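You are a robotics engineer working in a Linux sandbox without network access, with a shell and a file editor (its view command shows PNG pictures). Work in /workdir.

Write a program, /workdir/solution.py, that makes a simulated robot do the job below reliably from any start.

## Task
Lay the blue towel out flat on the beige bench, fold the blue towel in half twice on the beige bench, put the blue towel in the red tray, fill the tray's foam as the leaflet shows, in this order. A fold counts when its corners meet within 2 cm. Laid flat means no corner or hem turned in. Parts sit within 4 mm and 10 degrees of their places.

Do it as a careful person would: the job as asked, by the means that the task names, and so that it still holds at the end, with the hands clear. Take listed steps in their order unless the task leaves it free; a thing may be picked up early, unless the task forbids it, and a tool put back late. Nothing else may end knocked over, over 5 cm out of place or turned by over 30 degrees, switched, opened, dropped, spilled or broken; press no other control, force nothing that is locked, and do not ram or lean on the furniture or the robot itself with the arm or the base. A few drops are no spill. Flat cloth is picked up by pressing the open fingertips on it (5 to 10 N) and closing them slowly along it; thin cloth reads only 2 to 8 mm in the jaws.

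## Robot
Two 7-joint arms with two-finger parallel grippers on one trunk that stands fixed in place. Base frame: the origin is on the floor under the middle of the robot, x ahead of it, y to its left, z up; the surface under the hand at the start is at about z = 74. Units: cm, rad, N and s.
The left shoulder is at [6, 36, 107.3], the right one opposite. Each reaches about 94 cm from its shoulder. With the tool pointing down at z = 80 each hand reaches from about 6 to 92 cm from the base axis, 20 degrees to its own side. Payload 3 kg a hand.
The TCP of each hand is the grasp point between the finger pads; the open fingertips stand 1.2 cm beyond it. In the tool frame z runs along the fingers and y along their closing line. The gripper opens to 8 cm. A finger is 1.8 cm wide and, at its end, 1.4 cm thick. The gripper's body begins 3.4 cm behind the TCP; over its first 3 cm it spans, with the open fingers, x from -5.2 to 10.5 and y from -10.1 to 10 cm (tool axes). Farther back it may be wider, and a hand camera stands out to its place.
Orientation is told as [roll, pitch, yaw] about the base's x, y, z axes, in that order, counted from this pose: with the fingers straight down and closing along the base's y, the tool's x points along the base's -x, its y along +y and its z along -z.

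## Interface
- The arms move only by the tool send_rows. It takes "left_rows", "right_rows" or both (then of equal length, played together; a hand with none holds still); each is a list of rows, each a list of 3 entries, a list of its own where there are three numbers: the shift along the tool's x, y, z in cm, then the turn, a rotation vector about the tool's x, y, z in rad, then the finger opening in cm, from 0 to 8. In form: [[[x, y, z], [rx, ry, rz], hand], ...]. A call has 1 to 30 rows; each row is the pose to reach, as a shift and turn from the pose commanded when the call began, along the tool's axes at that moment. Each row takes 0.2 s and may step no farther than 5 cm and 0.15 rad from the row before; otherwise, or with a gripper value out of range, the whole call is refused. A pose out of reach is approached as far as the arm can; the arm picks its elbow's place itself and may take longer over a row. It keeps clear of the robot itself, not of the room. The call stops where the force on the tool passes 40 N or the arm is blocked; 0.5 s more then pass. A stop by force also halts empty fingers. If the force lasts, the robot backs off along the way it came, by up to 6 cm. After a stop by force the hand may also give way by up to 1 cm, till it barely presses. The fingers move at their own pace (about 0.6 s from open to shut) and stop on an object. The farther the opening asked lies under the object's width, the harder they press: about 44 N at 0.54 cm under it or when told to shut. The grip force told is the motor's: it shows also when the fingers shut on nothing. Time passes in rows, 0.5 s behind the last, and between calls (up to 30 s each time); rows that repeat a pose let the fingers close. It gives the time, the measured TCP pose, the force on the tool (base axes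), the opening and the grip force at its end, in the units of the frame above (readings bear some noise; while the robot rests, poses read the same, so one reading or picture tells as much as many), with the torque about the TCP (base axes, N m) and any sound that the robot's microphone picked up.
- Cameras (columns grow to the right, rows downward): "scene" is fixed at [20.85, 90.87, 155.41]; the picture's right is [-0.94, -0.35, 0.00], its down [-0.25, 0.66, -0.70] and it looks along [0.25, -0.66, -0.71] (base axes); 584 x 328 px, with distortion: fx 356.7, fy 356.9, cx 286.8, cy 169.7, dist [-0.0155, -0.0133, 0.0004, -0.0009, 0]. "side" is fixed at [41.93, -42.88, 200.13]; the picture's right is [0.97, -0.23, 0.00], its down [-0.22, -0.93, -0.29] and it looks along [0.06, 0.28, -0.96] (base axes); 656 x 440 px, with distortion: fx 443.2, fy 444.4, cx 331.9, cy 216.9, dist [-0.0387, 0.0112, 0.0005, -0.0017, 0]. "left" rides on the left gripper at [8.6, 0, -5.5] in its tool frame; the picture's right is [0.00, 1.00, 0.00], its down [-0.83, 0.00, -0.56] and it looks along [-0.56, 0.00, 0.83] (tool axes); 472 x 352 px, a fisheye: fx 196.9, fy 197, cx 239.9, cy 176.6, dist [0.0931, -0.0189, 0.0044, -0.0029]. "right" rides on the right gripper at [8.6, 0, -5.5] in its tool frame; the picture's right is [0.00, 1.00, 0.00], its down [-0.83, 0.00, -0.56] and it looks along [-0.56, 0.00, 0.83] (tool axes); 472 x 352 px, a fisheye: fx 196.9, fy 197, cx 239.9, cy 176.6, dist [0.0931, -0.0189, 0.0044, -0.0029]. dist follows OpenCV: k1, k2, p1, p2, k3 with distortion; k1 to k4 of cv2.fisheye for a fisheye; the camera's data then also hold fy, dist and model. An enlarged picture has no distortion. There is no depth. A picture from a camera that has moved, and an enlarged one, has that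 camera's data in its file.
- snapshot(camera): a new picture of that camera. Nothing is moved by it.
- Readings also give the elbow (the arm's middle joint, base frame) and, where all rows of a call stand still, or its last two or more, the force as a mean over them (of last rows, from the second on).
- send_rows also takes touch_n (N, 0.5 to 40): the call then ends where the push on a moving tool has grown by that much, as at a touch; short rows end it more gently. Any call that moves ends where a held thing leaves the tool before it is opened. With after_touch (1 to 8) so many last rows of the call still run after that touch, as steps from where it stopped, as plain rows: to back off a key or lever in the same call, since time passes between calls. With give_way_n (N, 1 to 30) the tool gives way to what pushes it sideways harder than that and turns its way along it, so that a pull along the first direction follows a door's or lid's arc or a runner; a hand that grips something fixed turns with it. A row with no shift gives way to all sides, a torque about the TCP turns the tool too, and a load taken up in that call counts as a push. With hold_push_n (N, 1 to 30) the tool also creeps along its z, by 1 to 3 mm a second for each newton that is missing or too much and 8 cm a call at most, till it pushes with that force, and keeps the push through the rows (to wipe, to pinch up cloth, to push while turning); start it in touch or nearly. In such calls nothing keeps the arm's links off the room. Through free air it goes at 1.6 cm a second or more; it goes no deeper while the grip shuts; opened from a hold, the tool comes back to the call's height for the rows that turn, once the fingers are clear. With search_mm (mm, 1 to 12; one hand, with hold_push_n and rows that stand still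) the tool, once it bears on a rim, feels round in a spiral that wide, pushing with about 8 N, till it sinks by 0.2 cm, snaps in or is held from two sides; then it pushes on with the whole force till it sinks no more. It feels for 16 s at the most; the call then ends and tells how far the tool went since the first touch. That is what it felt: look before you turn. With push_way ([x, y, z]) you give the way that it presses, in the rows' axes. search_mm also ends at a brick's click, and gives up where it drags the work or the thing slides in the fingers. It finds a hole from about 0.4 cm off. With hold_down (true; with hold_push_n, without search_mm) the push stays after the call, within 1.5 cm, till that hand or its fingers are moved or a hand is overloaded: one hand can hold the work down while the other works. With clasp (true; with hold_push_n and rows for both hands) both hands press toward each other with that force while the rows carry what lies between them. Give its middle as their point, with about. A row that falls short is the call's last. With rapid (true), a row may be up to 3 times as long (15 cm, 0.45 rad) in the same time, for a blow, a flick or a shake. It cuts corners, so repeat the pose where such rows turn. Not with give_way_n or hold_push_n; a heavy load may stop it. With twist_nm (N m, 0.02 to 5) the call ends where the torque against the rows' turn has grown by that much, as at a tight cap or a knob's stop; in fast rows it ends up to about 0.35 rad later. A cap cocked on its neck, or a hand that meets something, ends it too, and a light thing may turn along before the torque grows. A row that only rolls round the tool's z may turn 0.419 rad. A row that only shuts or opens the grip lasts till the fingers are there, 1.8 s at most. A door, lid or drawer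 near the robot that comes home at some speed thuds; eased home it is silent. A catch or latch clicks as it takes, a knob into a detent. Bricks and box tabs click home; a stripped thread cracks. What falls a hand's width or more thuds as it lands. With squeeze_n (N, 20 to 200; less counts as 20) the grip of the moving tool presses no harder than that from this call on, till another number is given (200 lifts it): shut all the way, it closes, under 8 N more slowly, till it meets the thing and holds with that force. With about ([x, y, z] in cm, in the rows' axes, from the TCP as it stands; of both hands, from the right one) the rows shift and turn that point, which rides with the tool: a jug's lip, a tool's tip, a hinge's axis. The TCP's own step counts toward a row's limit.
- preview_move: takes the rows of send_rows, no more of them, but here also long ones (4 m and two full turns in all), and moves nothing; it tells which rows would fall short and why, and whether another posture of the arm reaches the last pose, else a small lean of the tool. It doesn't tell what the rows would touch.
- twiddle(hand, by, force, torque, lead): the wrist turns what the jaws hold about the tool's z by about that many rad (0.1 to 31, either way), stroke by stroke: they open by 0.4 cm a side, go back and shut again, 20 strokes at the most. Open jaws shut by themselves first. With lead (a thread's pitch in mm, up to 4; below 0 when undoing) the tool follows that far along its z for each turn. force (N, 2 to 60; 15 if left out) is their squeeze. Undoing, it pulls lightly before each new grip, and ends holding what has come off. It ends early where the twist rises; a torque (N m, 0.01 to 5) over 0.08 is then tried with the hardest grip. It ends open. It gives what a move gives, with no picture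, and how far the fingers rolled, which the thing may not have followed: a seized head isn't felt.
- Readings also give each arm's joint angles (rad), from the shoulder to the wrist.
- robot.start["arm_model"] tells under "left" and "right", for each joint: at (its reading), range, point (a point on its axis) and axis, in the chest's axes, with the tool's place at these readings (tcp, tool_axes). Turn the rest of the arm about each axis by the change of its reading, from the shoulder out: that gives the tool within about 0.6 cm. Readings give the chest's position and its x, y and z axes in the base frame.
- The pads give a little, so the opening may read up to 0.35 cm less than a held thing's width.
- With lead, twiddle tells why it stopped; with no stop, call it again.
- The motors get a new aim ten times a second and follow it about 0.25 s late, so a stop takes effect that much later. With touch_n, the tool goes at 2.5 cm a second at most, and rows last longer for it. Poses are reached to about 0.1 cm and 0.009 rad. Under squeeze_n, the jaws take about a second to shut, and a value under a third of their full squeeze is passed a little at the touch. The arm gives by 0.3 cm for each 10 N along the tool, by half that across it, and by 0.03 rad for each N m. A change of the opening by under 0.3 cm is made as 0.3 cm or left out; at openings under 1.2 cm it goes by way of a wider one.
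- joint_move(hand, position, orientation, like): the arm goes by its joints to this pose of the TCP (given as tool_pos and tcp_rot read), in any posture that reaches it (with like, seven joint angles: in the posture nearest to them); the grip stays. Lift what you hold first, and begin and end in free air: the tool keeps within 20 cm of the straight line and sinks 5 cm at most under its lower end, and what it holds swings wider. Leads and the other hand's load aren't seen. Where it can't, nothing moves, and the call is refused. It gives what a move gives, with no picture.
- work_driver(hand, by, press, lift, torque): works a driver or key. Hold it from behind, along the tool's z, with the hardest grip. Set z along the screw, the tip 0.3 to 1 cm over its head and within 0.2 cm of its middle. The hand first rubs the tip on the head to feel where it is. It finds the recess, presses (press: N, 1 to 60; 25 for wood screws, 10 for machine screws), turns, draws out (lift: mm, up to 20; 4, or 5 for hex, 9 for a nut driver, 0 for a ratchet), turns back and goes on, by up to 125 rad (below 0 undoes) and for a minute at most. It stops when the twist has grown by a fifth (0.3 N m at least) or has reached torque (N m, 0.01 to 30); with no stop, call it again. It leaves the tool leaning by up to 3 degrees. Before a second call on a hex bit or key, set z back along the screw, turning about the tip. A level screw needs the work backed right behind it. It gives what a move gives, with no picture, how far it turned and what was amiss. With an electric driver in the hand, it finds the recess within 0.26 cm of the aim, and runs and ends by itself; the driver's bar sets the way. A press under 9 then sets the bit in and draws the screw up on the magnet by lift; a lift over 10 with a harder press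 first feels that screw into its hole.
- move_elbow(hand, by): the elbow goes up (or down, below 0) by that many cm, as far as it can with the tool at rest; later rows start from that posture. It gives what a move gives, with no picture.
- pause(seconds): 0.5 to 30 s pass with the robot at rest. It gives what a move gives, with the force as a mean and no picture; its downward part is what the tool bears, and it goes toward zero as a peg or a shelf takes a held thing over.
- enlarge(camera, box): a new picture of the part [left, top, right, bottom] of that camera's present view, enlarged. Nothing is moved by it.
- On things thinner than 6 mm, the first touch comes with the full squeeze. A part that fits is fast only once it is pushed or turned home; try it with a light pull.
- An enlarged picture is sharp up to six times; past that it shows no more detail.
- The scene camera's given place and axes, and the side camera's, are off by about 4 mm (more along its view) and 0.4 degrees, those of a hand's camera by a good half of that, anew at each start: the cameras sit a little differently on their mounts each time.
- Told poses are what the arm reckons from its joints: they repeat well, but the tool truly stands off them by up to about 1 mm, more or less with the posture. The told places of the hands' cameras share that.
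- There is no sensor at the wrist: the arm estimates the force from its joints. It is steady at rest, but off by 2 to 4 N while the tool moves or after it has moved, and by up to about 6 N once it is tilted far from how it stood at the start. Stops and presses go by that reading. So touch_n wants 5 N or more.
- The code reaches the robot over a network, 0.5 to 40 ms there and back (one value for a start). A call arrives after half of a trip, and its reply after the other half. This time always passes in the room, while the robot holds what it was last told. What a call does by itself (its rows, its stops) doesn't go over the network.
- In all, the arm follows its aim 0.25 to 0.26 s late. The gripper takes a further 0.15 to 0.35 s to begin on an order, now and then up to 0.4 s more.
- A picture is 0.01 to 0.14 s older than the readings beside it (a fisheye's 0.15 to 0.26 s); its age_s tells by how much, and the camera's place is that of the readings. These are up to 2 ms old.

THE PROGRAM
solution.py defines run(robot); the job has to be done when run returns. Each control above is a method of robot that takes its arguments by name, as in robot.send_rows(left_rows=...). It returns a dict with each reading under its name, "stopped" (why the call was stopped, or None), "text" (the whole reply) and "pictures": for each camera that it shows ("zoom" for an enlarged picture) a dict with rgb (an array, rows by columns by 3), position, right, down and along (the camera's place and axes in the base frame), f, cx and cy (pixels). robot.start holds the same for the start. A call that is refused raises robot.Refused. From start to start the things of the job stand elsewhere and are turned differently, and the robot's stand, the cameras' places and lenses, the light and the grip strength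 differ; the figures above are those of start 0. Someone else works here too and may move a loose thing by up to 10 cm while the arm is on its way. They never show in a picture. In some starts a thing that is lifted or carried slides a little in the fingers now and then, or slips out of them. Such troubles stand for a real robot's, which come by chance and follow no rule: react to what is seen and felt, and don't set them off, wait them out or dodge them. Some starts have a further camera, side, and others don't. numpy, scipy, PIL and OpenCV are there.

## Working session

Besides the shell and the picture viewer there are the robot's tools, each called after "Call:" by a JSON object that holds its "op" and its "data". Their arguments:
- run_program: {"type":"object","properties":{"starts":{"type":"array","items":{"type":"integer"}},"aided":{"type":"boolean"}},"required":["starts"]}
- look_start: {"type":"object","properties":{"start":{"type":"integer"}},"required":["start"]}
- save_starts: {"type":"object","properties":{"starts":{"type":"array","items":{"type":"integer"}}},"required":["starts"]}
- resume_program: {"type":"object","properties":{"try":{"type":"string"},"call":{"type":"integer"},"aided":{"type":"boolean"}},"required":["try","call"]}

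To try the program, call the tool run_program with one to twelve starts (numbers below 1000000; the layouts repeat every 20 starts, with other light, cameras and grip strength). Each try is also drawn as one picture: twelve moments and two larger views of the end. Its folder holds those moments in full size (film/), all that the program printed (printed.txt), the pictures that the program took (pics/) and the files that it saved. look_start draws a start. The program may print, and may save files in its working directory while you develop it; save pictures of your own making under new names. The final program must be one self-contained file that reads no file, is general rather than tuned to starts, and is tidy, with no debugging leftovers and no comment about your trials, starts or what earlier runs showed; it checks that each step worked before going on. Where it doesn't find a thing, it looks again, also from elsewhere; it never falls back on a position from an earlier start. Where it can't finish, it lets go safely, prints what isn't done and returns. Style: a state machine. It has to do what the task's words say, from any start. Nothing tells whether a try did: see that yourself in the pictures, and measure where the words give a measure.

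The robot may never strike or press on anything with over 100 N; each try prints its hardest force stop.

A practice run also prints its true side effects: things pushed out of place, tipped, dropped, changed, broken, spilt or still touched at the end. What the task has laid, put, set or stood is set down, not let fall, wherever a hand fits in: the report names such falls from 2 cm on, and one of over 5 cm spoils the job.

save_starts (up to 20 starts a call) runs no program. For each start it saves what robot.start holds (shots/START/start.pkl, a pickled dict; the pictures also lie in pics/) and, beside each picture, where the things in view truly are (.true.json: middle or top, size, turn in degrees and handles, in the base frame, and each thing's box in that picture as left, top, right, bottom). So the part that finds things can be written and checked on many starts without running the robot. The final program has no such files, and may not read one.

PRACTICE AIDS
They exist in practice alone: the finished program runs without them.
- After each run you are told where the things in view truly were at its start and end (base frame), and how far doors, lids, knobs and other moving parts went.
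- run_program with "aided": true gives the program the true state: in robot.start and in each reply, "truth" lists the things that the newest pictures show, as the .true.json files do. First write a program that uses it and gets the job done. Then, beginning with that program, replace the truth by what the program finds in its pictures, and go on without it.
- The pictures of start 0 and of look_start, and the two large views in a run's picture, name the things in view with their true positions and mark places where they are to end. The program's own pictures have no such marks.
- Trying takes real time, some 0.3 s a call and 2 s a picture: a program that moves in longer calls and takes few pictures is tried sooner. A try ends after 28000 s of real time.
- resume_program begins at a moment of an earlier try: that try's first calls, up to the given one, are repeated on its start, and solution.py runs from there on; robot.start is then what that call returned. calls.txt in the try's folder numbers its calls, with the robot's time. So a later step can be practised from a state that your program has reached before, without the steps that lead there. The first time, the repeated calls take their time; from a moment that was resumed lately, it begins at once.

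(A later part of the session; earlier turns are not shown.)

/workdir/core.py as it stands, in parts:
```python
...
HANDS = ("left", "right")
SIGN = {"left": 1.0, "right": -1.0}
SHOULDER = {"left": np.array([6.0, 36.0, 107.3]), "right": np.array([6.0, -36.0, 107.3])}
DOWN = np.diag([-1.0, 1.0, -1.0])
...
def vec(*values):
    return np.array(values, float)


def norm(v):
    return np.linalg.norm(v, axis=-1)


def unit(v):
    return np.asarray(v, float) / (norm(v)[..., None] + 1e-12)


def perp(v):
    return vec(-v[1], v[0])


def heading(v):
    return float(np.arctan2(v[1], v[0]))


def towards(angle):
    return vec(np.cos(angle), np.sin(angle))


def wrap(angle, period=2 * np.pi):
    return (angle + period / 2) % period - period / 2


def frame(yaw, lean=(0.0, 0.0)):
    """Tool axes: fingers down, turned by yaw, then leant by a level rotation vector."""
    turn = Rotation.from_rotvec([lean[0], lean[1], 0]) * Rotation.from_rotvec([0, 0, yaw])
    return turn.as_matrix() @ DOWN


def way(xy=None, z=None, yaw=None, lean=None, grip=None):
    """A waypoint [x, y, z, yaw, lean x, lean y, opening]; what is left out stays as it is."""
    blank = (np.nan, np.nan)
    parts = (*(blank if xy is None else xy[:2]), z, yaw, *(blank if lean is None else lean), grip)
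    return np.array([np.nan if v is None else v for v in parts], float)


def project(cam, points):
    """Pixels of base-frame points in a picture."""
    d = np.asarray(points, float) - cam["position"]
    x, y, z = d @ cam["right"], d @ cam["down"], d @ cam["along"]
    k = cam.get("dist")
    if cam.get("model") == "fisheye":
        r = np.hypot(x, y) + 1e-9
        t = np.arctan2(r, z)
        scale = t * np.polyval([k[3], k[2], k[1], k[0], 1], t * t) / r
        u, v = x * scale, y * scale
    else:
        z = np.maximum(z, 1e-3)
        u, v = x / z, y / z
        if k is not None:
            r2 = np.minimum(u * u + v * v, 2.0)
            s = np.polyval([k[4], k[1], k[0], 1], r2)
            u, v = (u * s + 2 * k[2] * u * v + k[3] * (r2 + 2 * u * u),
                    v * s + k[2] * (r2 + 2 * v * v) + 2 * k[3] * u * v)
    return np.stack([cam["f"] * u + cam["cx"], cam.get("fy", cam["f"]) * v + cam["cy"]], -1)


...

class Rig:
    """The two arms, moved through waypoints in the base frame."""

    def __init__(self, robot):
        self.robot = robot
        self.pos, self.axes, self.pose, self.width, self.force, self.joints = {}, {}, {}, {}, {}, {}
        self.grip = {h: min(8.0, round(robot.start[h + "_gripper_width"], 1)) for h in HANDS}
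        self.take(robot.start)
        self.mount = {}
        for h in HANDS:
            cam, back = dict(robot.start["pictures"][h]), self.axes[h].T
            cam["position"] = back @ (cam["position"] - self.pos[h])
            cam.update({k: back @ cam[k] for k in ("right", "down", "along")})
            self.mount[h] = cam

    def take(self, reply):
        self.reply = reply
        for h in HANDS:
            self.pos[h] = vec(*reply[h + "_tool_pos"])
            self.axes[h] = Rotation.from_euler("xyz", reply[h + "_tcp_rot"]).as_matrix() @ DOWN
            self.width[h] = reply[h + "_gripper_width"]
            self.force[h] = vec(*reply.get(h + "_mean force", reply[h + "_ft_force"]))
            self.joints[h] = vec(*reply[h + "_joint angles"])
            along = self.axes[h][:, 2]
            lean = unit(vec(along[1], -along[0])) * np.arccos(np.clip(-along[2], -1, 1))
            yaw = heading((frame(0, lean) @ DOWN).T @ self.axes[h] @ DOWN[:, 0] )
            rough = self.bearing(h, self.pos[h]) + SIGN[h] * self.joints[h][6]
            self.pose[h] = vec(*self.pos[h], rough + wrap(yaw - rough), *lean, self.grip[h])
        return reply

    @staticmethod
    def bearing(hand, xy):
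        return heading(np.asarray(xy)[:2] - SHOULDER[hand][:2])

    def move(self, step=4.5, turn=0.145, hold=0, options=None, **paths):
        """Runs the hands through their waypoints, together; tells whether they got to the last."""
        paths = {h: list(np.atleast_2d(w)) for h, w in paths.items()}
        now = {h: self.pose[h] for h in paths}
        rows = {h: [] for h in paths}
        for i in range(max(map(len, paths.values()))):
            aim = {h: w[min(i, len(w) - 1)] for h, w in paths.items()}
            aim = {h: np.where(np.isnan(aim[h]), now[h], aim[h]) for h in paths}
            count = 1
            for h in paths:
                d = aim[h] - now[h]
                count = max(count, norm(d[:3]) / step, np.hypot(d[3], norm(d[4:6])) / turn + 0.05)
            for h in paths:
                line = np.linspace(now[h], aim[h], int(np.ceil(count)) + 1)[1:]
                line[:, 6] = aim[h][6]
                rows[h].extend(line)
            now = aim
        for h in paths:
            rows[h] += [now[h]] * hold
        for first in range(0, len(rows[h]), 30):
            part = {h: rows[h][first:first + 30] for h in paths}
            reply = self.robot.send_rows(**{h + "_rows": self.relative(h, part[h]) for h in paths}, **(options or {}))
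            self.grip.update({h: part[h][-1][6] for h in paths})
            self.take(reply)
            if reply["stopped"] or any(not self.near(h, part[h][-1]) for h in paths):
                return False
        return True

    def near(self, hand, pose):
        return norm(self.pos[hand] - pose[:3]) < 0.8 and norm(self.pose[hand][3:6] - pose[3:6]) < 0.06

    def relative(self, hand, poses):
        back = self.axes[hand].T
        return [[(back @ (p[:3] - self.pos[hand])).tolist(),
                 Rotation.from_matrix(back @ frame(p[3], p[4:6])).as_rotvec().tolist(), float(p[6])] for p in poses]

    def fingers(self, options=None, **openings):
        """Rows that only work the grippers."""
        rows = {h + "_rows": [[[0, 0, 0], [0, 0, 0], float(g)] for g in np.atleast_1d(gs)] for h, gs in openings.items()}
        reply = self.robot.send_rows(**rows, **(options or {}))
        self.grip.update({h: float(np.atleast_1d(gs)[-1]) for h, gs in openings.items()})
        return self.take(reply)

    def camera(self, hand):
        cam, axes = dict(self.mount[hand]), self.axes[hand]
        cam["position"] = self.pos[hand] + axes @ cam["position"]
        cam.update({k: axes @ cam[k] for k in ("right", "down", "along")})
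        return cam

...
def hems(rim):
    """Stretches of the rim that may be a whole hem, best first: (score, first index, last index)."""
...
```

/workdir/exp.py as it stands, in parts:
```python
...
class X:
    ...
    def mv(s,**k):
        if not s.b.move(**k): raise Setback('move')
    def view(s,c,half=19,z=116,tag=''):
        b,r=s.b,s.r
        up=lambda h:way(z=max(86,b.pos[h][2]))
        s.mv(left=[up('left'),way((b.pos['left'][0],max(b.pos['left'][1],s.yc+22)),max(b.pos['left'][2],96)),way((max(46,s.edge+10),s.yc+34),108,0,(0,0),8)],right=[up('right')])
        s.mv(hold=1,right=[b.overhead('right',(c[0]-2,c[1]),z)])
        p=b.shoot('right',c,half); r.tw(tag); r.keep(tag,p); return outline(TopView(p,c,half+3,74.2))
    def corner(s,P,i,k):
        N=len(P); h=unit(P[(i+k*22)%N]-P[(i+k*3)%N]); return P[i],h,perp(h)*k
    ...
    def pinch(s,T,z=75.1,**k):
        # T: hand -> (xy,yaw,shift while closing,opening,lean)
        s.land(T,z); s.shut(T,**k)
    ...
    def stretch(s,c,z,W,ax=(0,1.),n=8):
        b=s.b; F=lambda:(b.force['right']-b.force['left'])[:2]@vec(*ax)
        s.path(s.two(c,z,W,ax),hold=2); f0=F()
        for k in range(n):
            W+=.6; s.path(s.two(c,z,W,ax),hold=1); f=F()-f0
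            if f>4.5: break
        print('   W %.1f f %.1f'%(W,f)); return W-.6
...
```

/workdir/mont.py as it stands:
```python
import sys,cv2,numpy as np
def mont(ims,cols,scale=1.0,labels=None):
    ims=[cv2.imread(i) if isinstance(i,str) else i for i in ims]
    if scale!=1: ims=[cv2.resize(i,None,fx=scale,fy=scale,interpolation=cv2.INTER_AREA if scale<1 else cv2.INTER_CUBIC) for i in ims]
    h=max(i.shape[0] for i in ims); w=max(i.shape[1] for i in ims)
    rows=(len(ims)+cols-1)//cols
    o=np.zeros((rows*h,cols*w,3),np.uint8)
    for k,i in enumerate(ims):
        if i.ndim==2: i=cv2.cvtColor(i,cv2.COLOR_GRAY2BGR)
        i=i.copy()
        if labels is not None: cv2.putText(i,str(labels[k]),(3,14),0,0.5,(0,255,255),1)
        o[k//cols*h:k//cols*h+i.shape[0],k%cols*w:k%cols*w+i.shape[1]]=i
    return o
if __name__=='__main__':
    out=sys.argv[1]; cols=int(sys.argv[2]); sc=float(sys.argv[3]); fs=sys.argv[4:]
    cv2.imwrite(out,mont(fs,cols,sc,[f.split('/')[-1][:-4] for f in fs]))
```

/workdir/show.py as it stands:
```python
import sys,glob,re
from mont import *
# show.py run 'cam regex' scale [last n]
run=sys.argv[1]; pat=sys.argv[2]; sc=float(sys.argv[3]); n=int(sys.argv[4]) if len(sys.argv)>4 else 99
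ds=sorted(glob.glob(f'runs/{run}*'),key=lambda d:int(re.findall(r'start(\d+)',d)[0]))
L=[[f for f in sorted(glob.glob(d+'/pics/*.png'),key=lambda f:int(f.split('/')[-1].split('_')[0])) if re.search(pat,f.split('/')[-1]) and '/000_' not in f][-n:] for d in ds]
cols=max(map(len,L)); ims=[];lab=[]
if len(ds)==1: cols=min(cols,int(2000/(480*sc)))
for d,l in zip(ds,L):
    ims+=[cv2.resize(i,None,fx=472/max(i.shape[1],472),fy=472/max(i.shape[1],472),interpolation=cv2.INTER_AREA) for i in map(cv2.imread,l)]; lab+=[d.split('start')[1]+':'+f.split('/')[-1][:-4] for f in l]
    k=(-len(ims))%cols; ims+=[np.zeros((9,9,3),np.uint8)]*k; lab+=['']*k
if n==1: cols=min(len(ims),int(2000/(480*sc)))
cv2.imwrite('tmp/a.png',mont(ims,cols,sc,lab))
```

```bash
cd /workdir && python3 - <<'E'
s=open('core.py').read()
a=s.index('class Rig:'); b=s.index('    def camera(self, hand):')
new='''class Rig:
    """The two arms, moved through waypoints in the base frame."""

    def __init__(self, robot):
        self.robot = robot
        self.pos, self.axes, self.aim, self.width, self.force, self.joints = {}, {}, {}, {}, {}, {}
        self.read(robot.start)
        self.mount = {}
        for h in HANDS:
            self.aim[h] = self.measured(h, min(8.0, self.width[h]))
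            cam, back = dict(robot.start["pictures"][h]), self.axes[h].T
            cam["position"] = back @ (cam["position"] - self.pos[h])
            cam.update({k: back @ cam[k] for k in ("right", "down", "along")})
            self.mount[h] = cam

    def read(self, reply):
        for h in HANDS:
            self.pos[h] = vec(*reply[h + "_tool_pos"])
            self.axes[h] = Rotation.from_euler("xyz", reply[h + "_tcp_rot"]).as_matrix() @ DOWN
            self.width[h] = reply[h + "_gripper_width"]
            self.force[h] = vec(*reply.get(h + "_mean force", reply[h + "_ft_force"]))
            self.joints[h] = vec(*reply[h + "_joint angles"])

    def measured(self, hand, grip):
        """Where a hand is, as a waypoint; the yaw counts the turns that its wrist has made."""
        along = self.axes[hand][:, 2]
        lean = unit(vec(along[1], -along[0])) * np.arccos(np.clip(-along[2], -1, 1))
        yaw = heading((frame(0, lean) @ DOWN).T @ self.axes[hand] @ DOWN[:, 0])
        rough = bearing(hand, self.pos[hand]) + SIGN[hand] * self.joints[hand][6]
        return vec(*self.pos[hand], rough + wrap(yaw - rough), *lean, grip)

    def move(self, step=4.5, turn=0.145, hold=0, options=None, **paths):
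        """Runs the hands through their waypoints, together; tells whether they got to the last."""
        paths = {h: list(np.atleast_2d(w)) for h, w in paths.items()}
        now = {h: self.aim[h] for h in paths}
        rows = {h: [] for h in paths}
        for i in range(max(map(len, paths.values()))):
            goal = {h: w[min(i, len(w) - 1)] for h, w in paths.items()}
            goal = {h: np.where(np.isnan(goal[h]), now[h], goal[h]) for h in paths}
            count = 1
            for h in paths:
                d = goal[h] - now[h]
                count = max(count, norm(d[:3]) / step, np.hypot(d[3], norm(d[4:6])) / turn + 0.05)
            for h in paths:
                line = np.linspace(now[h], goal[h], int(np.ceil(count)) + 1)[1:]
                line[:, 6] = goal[h][6]
                rows[h].extend(line)
            now = goal
        rows = {h: rows[h] + [now[h]] * hold for h in paths}
        return all(self.send({h: rows[h][first:first + 30] for h in paths}, options or {})
                   for first in range(0, len(next(iter(rows.values()))), 30))

    def send(self, poses, options):
        reply = self.robot.send_rows(**{h + "_rows": self.relative(h, p) for h, p in poses.items()}, **options)
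        self.read(reply)
        cut = reply["stopped"] or "approached as far" in reply["text"]
        for h, p in poses.items():
            self.aim[h] = self.measured(h, p[-1][6]) if cut or "hold_push_n" in options else p[-1]
        return not cut

    def relative(self, hand, poses):
        aim = self.aim[hand]
        back = frame(aim[3], aim[4:6]).T
        return [[(back @ (p[:3] - aim[:3])).tolist(),
                 Rotation.from_matrix(back @ frame(p[3], p[4:6])).as_rotvec().tolist(), float(p[6])] for p in poses]

    def fingers(self, options=None, **openings):
        """Rows that only work the grippers."""
        return self.move(options=options, **{h: [way(grip=g) for g in np.atleast_1d(gs)] for h, gs in openings.items()})

'''
s=s[:a]+new+s[b:]
s=s.replace('''def project(cam''','''def bearing(hand, xy):
    return heading(np.asarray(xy)[:2] - SHOULDER[hand][:2])


def project(cam''')
open('core.py','w').write(s)
E
cat >> exp.py <<'E'
def square(P):
    """centre and axes (u near +x, v near +y) of the outline's smallest rectangle, sizes"""
    (cx,cy),(w,h),a=cv2.minAreaRect(P.astype(np.float32)); a=wrap(np.radians(a),np.pi/2); u=towards(a); v=perp(u)
    for _ in range(2):
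        c=(P.min(0)+P.max(0))/2; S=[];an=[]
        for d in(u,v,-u,-v):
            t=(P-c)@d; q=(P-c)@perp(d); k=(t>.6*t.max())&(np.abs(q-(q.max()+q.min())/2)<.35*np.ptp(q)); f=np.polyfit(q[k],t[k],1); S.append(f[1]); an.append(-f[0])
        c=c+u*(S[0]-S[2])/2+v*(S[1]-S[3])/2; u=towards(heading(u)+np.median(an)); v=perp(u)
    return c,u,v,(S[0]+S[2],S[1]+S[3])
def lay(s,T,outs,g,xe=None):
    b,r,edge,path=s.b,s.r,s.edge,s.path; two=lambda x,z,W,yaws=None:s.two((x,s.yc),z,W,yaws=yaws)
    yaws={h:wrap(heading(outs[h])-np.pi/2,np.pi)-(SIGN[h]*np.pi if h=='x' else 0) for h in HANDS}
    yaws={h:wrap(yaws[h]+SIGN[h]*np.pi/2,np.pi)-SIGN[h]*np.pi/2 for h in HANDS}
    s.mv(**{h:way(z=86) for h in HANDS}); path(two(edge+24,109,24.5,yaws))
    W=s.stretch((edge+24,s.yc),109,25.2,n=11)
    xe=edge+6.5
    path(two(edge+37,106,W),hold=3)
    path(two(edge+36,103,W),two(edge+31,99,W),two(xe+5,79,W),two(xe,77.2,W),step=2.5)
    b.move(step=.4,hold=1,**{h:[way(b.aim[h][:2]+vec(.5,0),75.9),way(z=75.15)] for h in HANDS}); print('   down',[b.force[h][2] for h in HANDS])
    b.move(hold=2,**{h:[way(b.aim[h][:2]+outs[h]*(g/2+.2)*k/5,grip=(g+.4)*k/5) for k in range(1,6)]+[way(b.aim[h][:2]+outs[h]*(g/2+.7))] for h in HANDS})
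    return s.view(vec(edge+19,s.yc),tag='flat')
E
cat > solution.py <<'E'
import sys
sys.path.insert(0,'/workdir')
from exp import *
def run(robot):
    try: go(X(robot))
    except Setback as e: print('ABORT',e)
def go(s):
    b,r,edge,two,path=s.b,s.r,s.edge,s.two,s.path; s.yc-=1
    ex,ey,O=vec(1,0),vec(0,1),vec(0,0)
    kind,d,g=[(1,3.,4.),(1,2.5,3.),(2,3.8,4.),(2,3.,3.),(1,3.6,4.),(1,2.5,4.)][r.no//20%6]; print(kind,d,g)
    c=r.truth['blue towel']['centre']; P=s.view(c,16,112,'heap'); sc,i,j=hems(P)[0]; T={}
    for hand,k in(('left',i),('right',j)):
        c,h,n=s.corner(P,k,int(SIGN[hand])); T[hand]=(c+1.6*h+2.2*n,heading(n)-SIGN[hand]*np.pi/2,vec(0,0),3.6,(0,0))
    s.pinch(T); P=lay(s,T,{h:-ex for h in HANDS},3.6)
    for it in range(4):
        c,u,v,sz=square(P); print('sq',c-r.o[:2],round(heading(u),2),np.round(sz,1)); T={}; outs={}
        for h in HANDS:
            k=c-u*sz[0]/2+v*SIGN[h]*sz[1]/2; o=-u if kind==1 else unit(-u+v*SIGN[h]); outs[h]=-ex if kind==1 else unit(-ex+ey*SIGN[h])
            p=k+u*d-v*SIGN[h]*1.5 if kind==1 else k-o*d
            T[h]=(p,heading(u)-SIGN[h]*(np.pi/2 if kind==1 else 3*np.pi/4),O,g,(0,0))
        s.pinch(T,z=75.05); P=lay(s,T,outs,g)
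E
```

```text
(no output)
```

Call:
{"op": "run_program", "data": {"starts": [13,33,53,73,93,113], "aided": true}}

```text
start 13: the program ran to its end; ended at 163 s after 85 calls; force stops 4, the hardest at 40 N; side effects: shift towel is still touched; picture: runs/034_start13/film.png
truly, at the start (base frame, cm): blue towel middle [61.5, -11.7, 75.9], its own corners [[65.2, -10.1, 74.1], [70.9, -15.6, 75.6], [65.6, -23.0, 75.1], [52.7, -3.4, 74.1]], 31% lying open; beige bench top [59.7, -7.0, 74.0], turned -90.0 degrees; red tray top [63.0, -39.0, 74.4], turned -90.0 degrees; grease tin middle [50.2, 22.5, 75.8], turned 7.0 degrees; oil bottle middle [42.0, 32.1, 78.3], turned -12.0 degrees; threadlock bottle middle [61.6, 21.7, 77.5], turned 20.0 degrees; bit case middle [49.5, 34.5, 76.1], turned -66.0 degrees; earplug case middle [62.0, 33.5, 76.0], turned 24.0 degrees; air coupling middle [41.5, 38.9, 76.1], turned 105.0 degrees; leaflet middle [75.8, 31.4, 88.3], turned -94.0 degrees; red tray middle [56.5, -39.0, 75.5], turned -90.0 degrees
truly, at the end (base frame, cm): blue towel middle [51.5, -9.1, 74.5], its own corners [[67.4, 7.4, 74.2], [65.0, -26.2, 74.1], [44.7, -26.5, 74.1], [46.4, 5.6, 74.3]], 76% lying open; beige bench top [59.7, -7.0, 74.0], turned -90.0 degrees; red tray top [63.0, -39.0, 74.4], turned -90.0 degrees; grease tin middle [50.2, 22.5, 75.8], turned 7.0 degrees; oil bottle middle [42.0, 32.1, 78.3], turned -12.0 degrees; threadlock bottle middle [61.6, 21.7, 77.5], turned 20.0 degrees; bit case middle [49.5, 34.5, 76.1], turned -66.0 degrees; earplug case middle [62.0, 33.5, 76.0], turned 24.0 degrees; air coupling middle [41.5, 38.9, 76.1], turned 105.0 degrees; red tray middle [56.5, -39.0, 75.5],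 turned -90.0 degrees; leaflet middle [75.8, 31.4, 88.3], turned -94.0 degrees

start 33: the program ran to its end; ended at 61 s after 32 calls; force stops 1, the hardest at 40 N; side effects: shift towel is still touched; picture: runs/034_start33/film.png
truly, at the start (base frame, cm): blue towel middle [61.5, -11.7, 75.9], its own corners [[65.2, -10.1, 74.1], [70.9, -15.6, 75.6], [65.6, -23.0, 75.1], [52.7, -3.4, 74.1]], 31% lying open; beige bench top [59.7, -7.0, 74.0], turned -90.0 degrees; red tray top [63.0, -39.0, 74.4], turned -90.0 degrees; grease tin middle [50.2, 22.5, 75.8], turned 7.0 degrees; oil bottle middle [42.0, 32.1, 78.3], turned -12.0 degrees; threadlock bottle middle [61.6, 21.7, 77.5], turned 20.0 degrees; bit case middle [49.5, 34.5, 76.1], turned -66.0 degrees; earplug case middle [62.0, 33.5, 76.0], turned 24.0 degrees; air coupling middle [41.5, 38.9, 76.1], turned 105.0 degrees; leaflet middle [75.8, 31.4, 88.3], turned -94.0 degrees; red tray middle [56.5, -39.0, 75.5], turned -90.0 degrees
truly, at the end (base frame, cm): blue towel middle [54.9, -7.0, 74.5], its own corners [[71.5, 10.0, 74.1], [70.5, -23.6, 74.1], [41.9, -24.4, 77.4], [40.3, 7.1, 74.1]], 93% lying open; beige bench top [59.7, -7.0, 74.0], turned -90.0 degrees; red tray top [63.0, -39.0, 74.4], turned -90.0 degrees; grease tin middle [50.2, 22.5, 75.8], turned 7.0 degrees; oil bottle middle [42.0, 32.1, 78.3], turned -12.0 degrees; threadlock bottle middle [61.6, 21.7, 77.5], turned 20.0 degrees; bit case middle [49.5, 34.5, 76.1], turned -66.0 degrees; earplug case middle [62.0, 33.5, 76.0], turned 24.0 degrees; air coupling middle [41.5, 38.9, 76.1], turned 105.0 degrees; red tray middle [56.5, -39.0, 75.5], turned -90.0 degrees; leaflet middle [75.8, 31.4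, 88.3], turned -94.0 degrees

start 53: the program ran to its end; ended at 68 s after 30 calls; force stops 1, the hardest at 40 N; side effects: shift towel is still touched; picture: runs/034_start53/film.png
truly, at the start (base frame, cm): blue towel middle [61.5, -11.7, 75.9], its own corners [[65.2, -10.1, 74.1], [70.9, -15.6, 75.6], [65.6, -23.0, 75.1], [52.7, -3.4, 74.1]], 31% lying open; beige bench top [59.7, -7.0, 74.0], turned -90.0 degrees; red tray top [63.0, -39.0, 74.4], turned -90.0 degrees; grease tin middle [50.2, 22.5, 75.8], turned 7.0 degrees; oil bottle middle [42.0, 32.1, 78.3], turned -12.0 degrees; threadlock bottle middle [61.6, 21.7, 77.5], turned 20.0 degrees; bit case middle [49.5, 34.5, 76.1], turned -66.0 degrees; earplug case middle [62.0, 33.5, 76.0], turned 24.0 degrees; air coupling middle [41.5, 38.9, 76.1], turned 105.0 degrees; leaflet middle [75.8, 31.4, 88.3], turned -94.0 degrees; red tray middle [56.5, -39.0, 75.5], turned -90.0 degrees
truly, at the end (base frame, cm): blue towel middle [53.5, -7.7, 74.4], its own corners [[70.3, 9.0, 74.1], [69.6, -24.8, 74.1], [37.9, -24.0, 74.1], [39.6, 5.2, 76.1]], 98% lying open; beige bench top [59.7, -7.0, 74.0], turned -90.0 degrees; red tray top [63.0, -39.0, 74.4], turned -90.0 degrees; grease tin middle [50.2, 22.5, 75.8], turned 7.0 degrees; oil bottle middle [42.0, 32.1, 78.3], turned -12.0 degrees; threadlock bottle middle [61.6, 21.7, 77.5], turned 20.0 degrees; bit case middle [49.5, 34.5, 76.1], turned -66.0 degrees; earplug case middle [62.0, 33.5, 76.0], turned 24.0 degrees; air coupling middle [41.5, 38.9, 76.1], turned 105.0 degrees; red tray middle [56.5, -39.0, 75.5], turned -90.0 degrees; leaflet middle [75.8, 31.4, 88.3], turned -94.0 degrees

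start 73: the program ran to its end; ended at 72 s after 30 calls; force stops 2, the hardest at 40 N; side effects: shift towel is still touched; picture: runs/034_start73/film.png
truly, at the start (base frame, cm): blue towel middle [61.5, -11.7, 75.9], its own corners [[65.2, -10.1, 74.1], [70.9, -15.6, 75.6], [65.6, -23.0, 75.1], [52.7, -3.4, 74.1]], 31% lying open; beige bench top [59.7, -7.0, 74.0], turned -90.0 degrees; red tray top [63.0, -39.0, 74.4], turned -90.0 degrees; grease tin middle [50.2, 22.5, 75.8], turned 7.0 degrees; oil bottle middle [42.0, 32.1, 78.3], turned -12.0 degrees; threadlock bottle middle [61.6, 21.7, 77.5], turned 20.0 degrees; bit case middle [49.5, 34.5, 76.1], turned -66.0 degrees; earplug case middle [62.0, 33.5, 76.0], turned 24.0 degrees; air coupling middle [41.5, 38.9, 76.1], turned 105.0 degrees; leaflet middle [75.8, 31.4, 88.3], turned -94.0 degrees; red tray middle [56.5, -39.0, 75.5], turned -90.0 degrees
truly, at the end (base frame, cm): blue towel middle [55.0, -6.3, 74.4], its own corners [[71.4, 10.5, 74.1], [72.0, -22.8, 74.1], [39.3, -22.8, 74.1], [41.4, 6.6, 76.1]], 96% lying open; beige bench top [59.7, -7.0, 74.0], turned -90.0 degrees; red tray top [63.0, -39.0, 74.4], turned -90.0 degrees; grease tin middle [50.2, 22.5, 75.8], turned 7.0 degrees; oil bottle middle [42.0, 32.1, 78.3], turned -12.0 degrees; threadlock bottle middle [61.6, 21.7, 77.5], turned 20.0 degrees; bit case middle [49.5, 34.5, 76.1], turned -66.0 degrees; earplug case middle [62.0, 33.5, 76.0], turned 24.0 degrees; air coupling middle [41.5, 38.9, 76.1], turned 105.0 degrees; red tray middle [56.5, -39.0, 75.5], turned -90.0 degrees; leaflet middle [75.8, 31.4, 88.3], turned -94.0 degrees

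start 93: the program ran to its end; ended at 69 s after 31 calls; force stops 2, the hardest at 40 N; side effects: shift towel is still touched; picture: runs/034_start93/film.png
truly, at the start (base frame, cm): blue towel middle [61.5, -11.7, 75.9], its own corners [[65.2, -10.1, 74.1], [70.9, -15.6, 75.6], [65.6, -23.0, 75.1], [52.7, -3.4, 74.1]], 31% lying open; beige bench top [59.7, -7.0, 74.0], turned -90.0 degrees; red tray top [63.0, -39.0, 74.4], turned -90.0 degrees; grease tin middle [50.2, 22.5, 75.8], turned 7.0 degrees; oil bottle middle [42.0, 32.1, 78.3], turned -12.0 degrees; threadlock bottle middle [61.6, 21.7, 77.5], turned 20.0 degrees; bit case middle [49.5, 34.5, 76.1], turned -66.0 degrees; earplug case middle [62.0, 33.5, 76.0], turned 24.0 degrees; air coupling middle [41.5, 38.9, 76.1], turned 105.0 degrees; leaflet middle [75.8, 31.4, 88.3], turned -94.0 degrees; red tray middle [56.5, -39.0, 75.5], turned -90.0 degrees
truly, at the end (base frame, cm): blue towel middle [53.6, -7.6, 74.5], its own corners [[70.5, 9.0, 74.1], [68.9, -24.7, 74.1], [39.6, -24.8, 77.1], [39.1, 6.7, 74.1]], 94% lying open; beige bench top [59.7, -7.0, 74.0], turned -90.0 degrees; red tray top [63.0, -39.0, 74.4], turned -90.0 degrees; grease tin middle [50.2, 22.5, 75.8], turned 7.0 degrees; oil bottle middle [42.0, 32.1, 78.3], turned -12.0 degrees; threadlock bottle middle [61.6, 21.7, 77.5], turned 20.0 degrees; bit case middle [49.5, 34.5, 76.1], turned -66.0 degrees; earplug case middle [62.0, 33.5, 76.0], turned 24.0 degrees; air coupling middle [41.5, 38.9, 76.1], turned 105.0 degrees; red tray middle [56.5, -39.0, 75.5], turned -90.0 degrees; leaflet middle [75.8, 31.4, 88.3], turned -94.0 degrees

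start 113: the program ran to its end; ended at 174 s after 84 calls; force stops 5, the hardest at 40 N; side effects: shift towel is still touched; picture: runs/034_start113/film.png
truly, at the start (base frame, cm): blue towel middle [61.5, -11.6, 75.9], its own corners [[65.2, -10.1, 74.1], [70.9, -15.6, 75.6], [65.6, -23.0, 75.1], [52.7, -3.4, 74.1]], 31% lying open; beige bench top [59.7, -7.0, 74.0], turned -90.0 degrees; red tray top [63.0, -39.0, 74.4], turned -90.0 degrees; grease tin middle [50.2, 22.5, 75.8], turned 7.0 degrees; oil bottle middle [42.0, 32.1, 78.3], turned -12.0 degrees; threadlock bottle middle [61.6, 21.7, 77.5], turned 20.0 degrees; bit case middle [49.5, 34.5, 76.1], turned -66.0 degrees; earplug case middle [62.0, 33.6, 76.0], turned 24.0 degrees; air coupling middle [41.5, 38.9, 76.1], turned 105.0 degrees; red tray middle [56.5, -39.0, 75.5], turned -90.0 degrees; leaflet middle [75.8, 31.4, 88.3], turned -94.0 degrees
truly, at the end (base frame, cm): blue towel middle [54.2, -8.8, 74.6], its own corners [[70.8, 8.0, 74.1], [69.7, -25.8, 74.1], [42.0, -24.8, 75.9], [39.1, 5.5, 74.1]], 89% lying open; beige bench top [59.7, -7.0, 74.0], turned -90.0 degrees; red tray top [63.0, -39.0, 74.4], turned -90.0 degrees; grease tin middle [50.2, 22.5, 75.8], turned 7.0 degrees; oil bottle middle [42.0, 32.1, 78.3], turned -12.0 degrees; threadlock bottle middle [61.6, 21.7, 77.5], turned 20.0 degrees; bit case middle [49.5, 34.5, 76.1], turned -66.0 degrees; earplug case middle [62.0, 33.6, 76.0], turned 24.0 degrees; air coupling middle [41.5, 38.9, 76.1], turned 105.0 degrees; red tray middle [56.5, -39.0, 75.5], turned -90.0 degrees; leaflet middle [75.8, 31.4, 88.3], turned -94.0 degrees
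```

```bash
cd /workdir && for n in 13 33 53 73 93 113; do echo == $n; grep -v 'stops so far[^/]*$' runs/034_start$n/log.txt | sed 's/stops so far[^/]*\///' | cut -c1-220 | head -24; done; grep -B2 -A1 'passed its' runs/034_start33/calls.log | cut -c1-330; python3 show.py 034 zoom .55 6
```

```text
== 13
1 3.0 4.0
[heap] #3 t4/5 (29.2 17.4 0.1) (35.0 11.9 1.6) (29.6 4.5 1.1) (16.8 24.1 0.1) 0.31 top 5.8
   pressed [(75.38, 6.2), (75.45, 6.7)] shut [(0.48, 75.4), (0.24, 75.44)] lifted [0.24, 0.24]
   W 28.2 f 5.6
   down [7.1, 19.4]
[flat] #24 t51/167 (33.1 38.2 0.6) (34.5 4.6 0.1) (3.5 3.6 0.1) (3.9 34.9 0.1) 0.91 top 2.2
sq [18.68 21.1 ] 0.02 [30.5 32.9]
  !!28 stopped in row 5 (right hand):  limit at 40 N
   pressed [(75.44, 2.2), (75.43, 5.1)] shut [(0.53, 75.52), (0.24, 75.46)] lifted [0.26, 0.24]
   W 31.8 f 10.5
   down [12.4, 11.2]
[flat] #51 t103/362 (33.2 36.5 0.2) (33.5 2.9 0.1) (9.0 2.2 0.2) (2.4 32.3 0.1) 0.88 top 1.9
sq [18.95 19.52] 0.02 [29.4 33.1]
  !!55 stopped in row 5 (left hand):  limit at 40 N
   pressed [(75.39, 7.0), (75.43, 2.8)] shut [(0.24, 75.44), (0.26, 75.51)] lifted [0.24, 0.26]
   W 31.8 f 9.4
  !!74 stopped in row 7 (right hand):  limit at 40 N
   down [2.9, 2.7]
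[flat] #78 t150/535 (31.5 36.1 0.1) (31.6 2.4 0.1) (8.8 1.0 0.1) (9.6 33.3 0.2) 0.81 top 2.2
sq [18.05 19.08] 0.01 [27.  33.5]
   pressed [(75.48, 4.9), (75.44, 17.5)]  !!83 stopped in row 1 (right hand):  limit at 40 N
 shut [(3.22, 75.5), (3.31, 75.61)] again [0.0, 0.24] lifted [0.0, 0.24]
ABORT miss
== 33
1 2.5 3.0
[heap] #3 t4/5 (29.2 17.4 0.1) (35.0 11.9 1.6) (29.6 4.5 1.1) (16.8 24.1 0.1) 0.31 top 5.8
   pressed [(75.43, 4.6), (75.42, 9.3)] shut [(0.19, 75.4), (0.21, 75.38)] lifted [0.19, 0.21]
   W 28.8 f 8.6
   down [20.2, 6.8]
[flat] #25 t49/147 (35.6 38.0 0.1) (36.5 4.4 0.1) (5.4 3.2 0.3) (3.8 34.7 0.1) 0.96 top 2.0
sq [19.86 20.78] 0.02 [32.  32.7]
   pressed [(75.4, 22.5), (75.42, 1.5)]  !!30 stopped in row 1 (right hand):  limit at 40 N
 shut [(2.5, 75.47), (2.52, 75.46)] again [0.0, 0.25] lifted [0.0, 0.25]
ABORT miss
== 53
2 3.8 4.0
[heap] #3 t4/4 (29.2 17.4 0.1) (35.0 11.9 1.6) (29.6 4.5 1.1) (16.8 24.1 0.1) 0.31 top 5.8
   pressed [(75.42, 5.6), (75.46, 9.5)] shut [(0.51, 75.42), (0.23, 75.44)] lifted [0.23, 0.23]
   W 28.2 f 9.7
   down [4.9, 16.4]
[flat] #24 t51/160 (35.0 36.3 0.1) (33.5 2.5 0.1) (1.9 3.2 0.5) (2.8 34.0 0.1) 0.97 top 1.4
sq [17.95 19.91] -0.04 [32.5 32.4]
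  !!28 stopped in row 5 (right hand):  limit at 40 N
   pressed [(75.45, 1.8), (75.44, 4.3)] shut [(0.23, 75.45), (0.0, 75.44)] lifted [0.23, 0.0]
ABORT miss
== 73
2 3.0 3.0
[heap] #3 t3/5 (29.2 17.4 0.1) (35.0 11.9 1.6) (29.6 4.5 1.1) (16.8 24.1 0.1) 0.31 top 5.8
   pressed [(75.4, 6.2), (75.42, 6.3)] shut [(0.23, 75.42), (0.22, 75.41)] lifted [0.21, 0.22]
   W 28.2 f 8.1
  !!20 stopped in row 7 (right hand):  limit at 40 N
   down [1.9, 0.5]
[flat] #24 t54/174 (36.2 37.6 0.1) (36.3 4.2 0.1) (3.4 4.0 0.1) (4.4 35.0 0.1) 0.98 top 0.8
sq [20.22 20.78] 0.01 [33.1 32.7]
  !!28 stopped in row 5 (right hand):  limit at 40 N
   pressed [(75.43, 1.6), (75.38, 12.5)] shut [(0.23, 75.45), (0.0, 75.4)] lifted [0.22, 0.0]
ABORT miss
== 93
1 3.6 4.0
[heap] #3 t4/4 (29.2 17.4 0.1) (35.0 11.9 1.6) (29.6 4.5 1.1) (16.8 24.1 0.1) 0.31 top 5.8
   pressed [(75.36, 3.8), (75.44, 9.2)] shut [(0.46, 75.37), (0.24, 75.4)] lifted [0.24, 0.24]
   W 28.2 f 10.9
   down [5.6, 12.7]
[flat] #24 t52/169 (34.6 36.8 0.1) (33.8 3.1 0.1) (2.0 3.3 0.5) (2.8 34.2 0.1) 0.95 top 1.4
sq [18.09 20.17] -0.02 [32.4 32.6]
  !!28 stopped in row 5 (right hand):  limit at 40 N
   pressed [(75.49, -0.1), (75.49, 0.1)]  !!29 stopped in row 1 (right hand):  limit at 40 N
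 shut [(3.19, 75.48), (3.3, 75.45)] again [0.0, 0.51] lifted [0.0, 0.24]
ABORT miss
== 113
1 2.5 4.0
[heap] #3 t4/5 (29.2 17.4 0.1) (35.0 11.9 1.6) (29.6 4.5 1.1) (16.8 24.1 0.1) 0.31 top 5.8
   pressed [(75.42, 6.0), (75.46, 10.0)] shut [(0.54, 75.42), (0.39, 75.46)] lifted [0.24, 0.24]
   W 28.2 f 9.8
   down [10.8, 7.0]
[flat] #24 t54/177 (35.0 36.2 0.1) (33.5 2.4 0.1) (1.9 3.2 0.2) (2.9 34.1 0.1) 0.97 top 1.4
sq [17.85 19.9 ] -0.03 [32.6 32.4]
  !!28 stopped in row 5 (right hand):  limit at 40 N
   pressed [(75.48, 1.6), (75.49, 1.2)]  !!29 stopped in row 1 (right hand):  limit at 40 N
 shut [(2.64, 75.5), (3.03, 75.48)] again [0.27, 0.3] lifted [0.27, 0.3]
   W 31.8 f 9.5
  !!48 stopped in row 7 (right hand):  limit at 40 N
   down [2.0, 0.8]
[flat] #52 t103/358 (35.0 35.7 0.1) (34.8 2.2 0.1) (1.2 1.9 0.1) (4.9 33.4 0.1) 0.96 top 2.0
sq [18.9  18.93] 0.0 [31.7 33.1]
  !!56 stopped in row 5 (right hand):  limit at 40 N
   pressed [(75.43, 1.6), (75.48, 1.2)] shut [(0.48, 75.43), (0.36, 75.45)] lifted [0.27, 0.3]
   W 31.2 f 6.0
   down [8.4, 22.4]
[flat] #78 t154/541 (35.0 36.0 0.1) (35.0 2.2 0.1) (4.3 2.9 0.1) (3.5 33.1 0.1) 0.91 top 1.8
sq [19.67 19.01] 0.01 [30.4 33. ]
  !!82 stopped in row 5 (right hand):  limit at 40 N
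   pressed [(75.49, 1.6), (75.5, 0.4)] shut [(0.0, 75.49), (0.27, 75.45)] lifted [0.0, 0.27]
ABORT miss
28 send_rows  t56.6 |l3 [41.95,7.79,75.81] [0.0,0.0,-1.54] w2.98 F[-0.8,-0.2,-0.5] q[0.6,0.4,0.0,2.5,-0.0,0.2,-0.9] |r3 [42.73,-21.94,75.88] [0.0,0.0,1.59] w3.04 F[-1.6,0.2,-0.4] q[-0.1,0.4,0.3,2.6,-0.7,0.2,-0.7]
29 send_rows  t58.1 |l5 [42.0,7.76,75.4] [-0.0,-0.0,-1.55] w3.0 F[-5.4,3.2,22.5] q[0.6,0.5,0.0,2.5,-0.0,0.2,-0.9] |r5 [42.67,-21.93,75.42] [-0.0,0.0,1.59] w3.04 F[0.7,1.4,1.5] q[-0.1,0.4,0.3,2.6,-0.8,0.2,-0.6]
30 send_rows  t58.7 |l7 [41.96,7.72,75.47] [-0.0,-0.0,-1.55] w2.5 F[1.1,-2.2,2.3] q[0.6,0.5,0.0,2.5,-0.0,0.2,-0.9] |r7 [42.7,-21.92,75.46] [-0.0,-0.0,1.59] w2.52 F[1.1,1.7,0.5] q[-0.1,0.4,0.3,2.6,-0.8,0.2,-0.6] !! stopped in row 1 (right hand): the force on the tool passed its limit at 40 N (the readings are from after the stop)
31 send_rows  t59.6 |l1 [41.99,7.74,75.48] [-0.0,-0.0,-1.55] w0.0 F[0.9,-1.8,2.5] q[0.6,0.4,0.0,2.5,-0.0,0.2,-0.9] |r1 [42.66,-21.89,75.39] [-0.0,-0.0,1.59] w0.25 F[0.4,1.5,4.1] q[-0.1,0.4,0.3,2.6,-0.8,0.2,-0.6]
```

View /workdir/tmp/a.png

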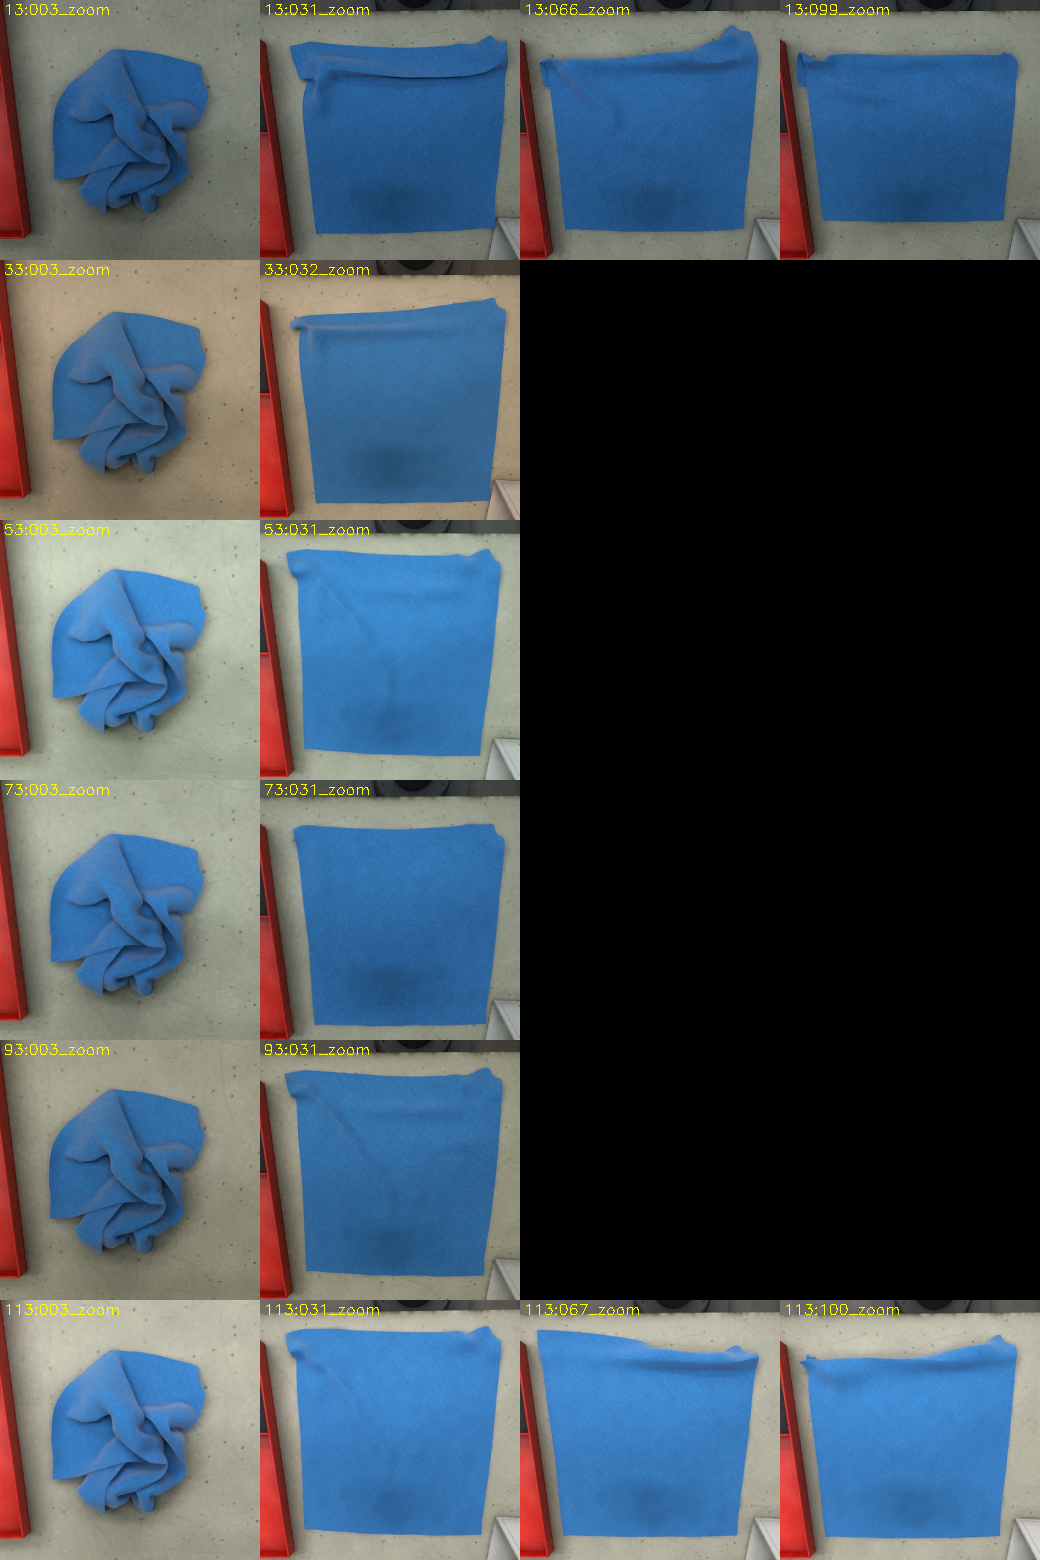

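```bash
cd /workdir && cat > solution.py <<'E'
import sys
sys.path.insert(0,'/workdir')
from exp import *
def run(robot):
    try: go(X(robot))
    except Setback as e: print('ABORT',e)
def go(s):
    b,r,edge,two,path=s.b,s.r,s.edge,s.two,s.path; s.yc-=1
    yaws={h:-SIGN[h]*np.pi/2 for h in HANDS}
    def q(t): print(t,*[np.round(b.joints[h],1) for h in HANDS],[b.force[h][2] for h in HANDS])
    def press():
        path(two((edge+3,s.yc),76,30))
        b.move(step=.25,hold=1,**{h:way(z=74.95) for h in HANDS}); q('press')
        b.fingers(**{h:[3,2,1,0] for h in HANDS}); q('shut')
        b.move(step=.6,hold=1,**{h:way(b.aim[h][:2]+vec(-2,0)) for h in HANDS}); q('drag')
        s.mv(**{h:way(z=82,grip=4) for h in HANDS})
    path(two((edge+20,s.yc),100,30,yaws)); q('start')
    for h in HANDS: e=r.move_elbow(hand=h,by=-14); b.read(e); print(e[h+'_elbow'],e['time'])
    q('elbow')
    s.mv(**{h:way(grip=4) for h in HANDS}); path(two((edge+3,s.yc),82,30)); q('near'); press()
    for h in HANDS: e=r.move_elbow(hand=h,by=-10); b.read(e); print(e[h+'_elbow'],e['time'])
    q('elbow'); press()
    path(two((edge+20,s.yc),100,30)); q('back'); path(two((edge+3,s.yc),82,30)); q('near'); r.snapshot(camera='scene')
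E
```

```text
(no output)
```

Call:
{"op": "run_program", "data": {"starts": [13,8], "aided": true}}

```text
start 13: the program crashed; ended at 0 s after 0 calls; force stops 0; side effects: none; picture: runs/035_start13/film.png
truly, at the start (base frame, cm): blue towel middle [61.5, -11.7, 75.9], its own corners [[65.2, -10.1, 74.1], [70.9, -15.6, 75.6], [65.6, -23.0, 75.1], [52.7, -3.4, 74.1]], 31% lying open; beige bench top [59.7, -7.0, 74.0], turned -90.0 degrees; red tray top [63.0, -39.0, 74.4], turned -90.0 degrees; grease tin middle [50.2, 22.5, 75.8], turned 7.0 degrees; oil bottle middle [42.0, 32.1, 78.3], turned -12.0 degrees; threadlock bottle middle [61.6, 21.7, 77.5], turned 20.0 degrees; bit case middle [49.5, 34.5, 76.1], turned -66.0 degrees; earplug case middle [62.0, 33.5, 76.0], turned 24.0 degrees; air coupling middle [41.5, 38.9, 76.1], turned 105.0 degrees; leaflet middle [75.8, 31.4, 88.3], turned -94.0 degrees; red tray middle [56.5, -39.0, 75.5], turned -90.0 degrees
truly, at the end (base frame, cm): blue towel middle [61.5, -11.7, 75.9], its own corners [[65.2, -10.1, 74.1], [70.9, -15.6, 75.6], [65.6, -23.0, 75.1], [52.7, -3.4, 74.1]], 31% lying open; beige bench top [59.7, -7.0, 74.0], turned -90.0 degrees; red tray top [63.0, -39.0, 74.4], turned -90.0 degrees; grease tin middle [50.2, 22.5, 75.8], turned 7.0 degrees; oil bottle middle [42.0, 32.1, 78.3], turned -12.0 degrees; threadlock bottle middle [61.6, 21.7, 77.5], turned 20.0 degrees; bit case middle [49.5, 34.5, 76.1], turned -66.0 degrees; earplug case middle [62.0, 33.5, 76.0], turned 24.0 degrees; air coupling middle [41.5, 38.9, 76.1], turned 105.0 degrees; leaflet middle [75.8, 31.4, 88.3], turned -94.0 degrees; red tray middle [56.5, -39.0, 75.5], turned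 -90.0 degrees
Traceback (most recent call last):
  File "solution.py", line 5, in run
    try: go(X(robot))
         ~~^^^^^^^^^^
  File "solution.py", line 17, in go
    path(two((edge+20,s.yc),100,30,yaws)); q('start')
         ~~~^^^^^^^^^^^^^^^^^^^^^^^^^^^^
  File "/workdir/exp.py", line 38, in two
    ax=vec(*ax)
  File "/workdir/core.py", line 18, in vec
    return np.array(values, float)
           ~~~~~~~~^^^^^^^^^^^^^^^
ValueError: could not convert string to float: 'left'

start 8: the program crashed; ended at 0 s after 0 calls; force stops 0; side effects: none; picture: runs/035_start8/film.png
truly, at the start (base frame, cm): blue towel middle [43.5, 6.3, 76.0], its own corners [[47.1, 6.8, 74.1], [49.3, -2.7, 75.6], [46.4, -5.5, 75.5], [37.9, 15.0, 74.1]], 28% lying open; beige bench top [49.8, 8.0, 74.0], turned -90.0 degrees; red tray top [53.0, -24.0, 74.4], turned -90.0 degrees; grease tin middle [42.5, 43.2, 75.8], turned -168.0 degrees; oil bottle middle [43.5, 56.2, 78.3], turned -16.0 degrees; threadlock bottle middle [67.5, 16.1, 77.5], turned 57.0 degrees; bit case middle [31.1, 48.2, 76.1], turned -6.0 degrees; earplug case middle [50.9, 28.1, 76.0], turned 152.0 degrees; air coupling middle [45.6, 33.9, 76.1], turned 69.0 degrees; leaflet middle [64.6, 47.0, 88.3], turned -91.0 degrees; red tray middle [46.5, -24.0, 75.5], turned -90.0 degrees
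truly, at the end (base frame, cm): blue towel middle [43.5, 6.3, 76.0], its own corners [[47.1, 6.8, 74.1], [49.3, -2.7, 75.6], [46.4, -5.5, 75.5], [37.9, 15.0, 74.1]], 28% lying open; beige bench top [49.8, 8.0, 74.0], turned -90.0 degrees; red tray top [53.0, -24.0, 74.4], turned -90.0 degrees; grease tin middle [42.5, 43.2, 75.8], turned -168.0 degrees; oil bottle middle [43.5, 56.2, 78.3], turned -16.0 degrees; threadlock bottle middle [67.5, 16.1, 77.5], turned 57.0 degrees; bit case middle [31.1, 48.2, 76.1], turned -6.0 degrees; earplug case middle [50.9, 28.1, 76.0], turned 152.0 degrees; air coupling middle [45.6, 33.9, 76.1], turned 69.0 degrees; leaflet middle [64.6, 47.0, 88.3], turned -91.0 degrees; red tray middle [46.5, -24.0, 75.5], turned -90.0 degrees
Traceback (most recent call last):
  File "solution.py", line 5, in run
    try: go(X(robot))
         ~~^^^^^^^^^^
  File "solution.py", line 17, in go
    path(two((edge+20,s.yc),100,30,yaws)); q('start')
         ~~~^^^^^^^^^^^^^^^^^^^^^^^^^^^^
  File "/workdir/exp.py", line 38, in two
    ax=vec(*ax)
  File "/workdir/core.py", line 18, in vec
    return np.array(values, float)
           ~~~~~~~~^^^^^^^^^^^^^^^
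ValueError: could not convert string to float: 'left'
```

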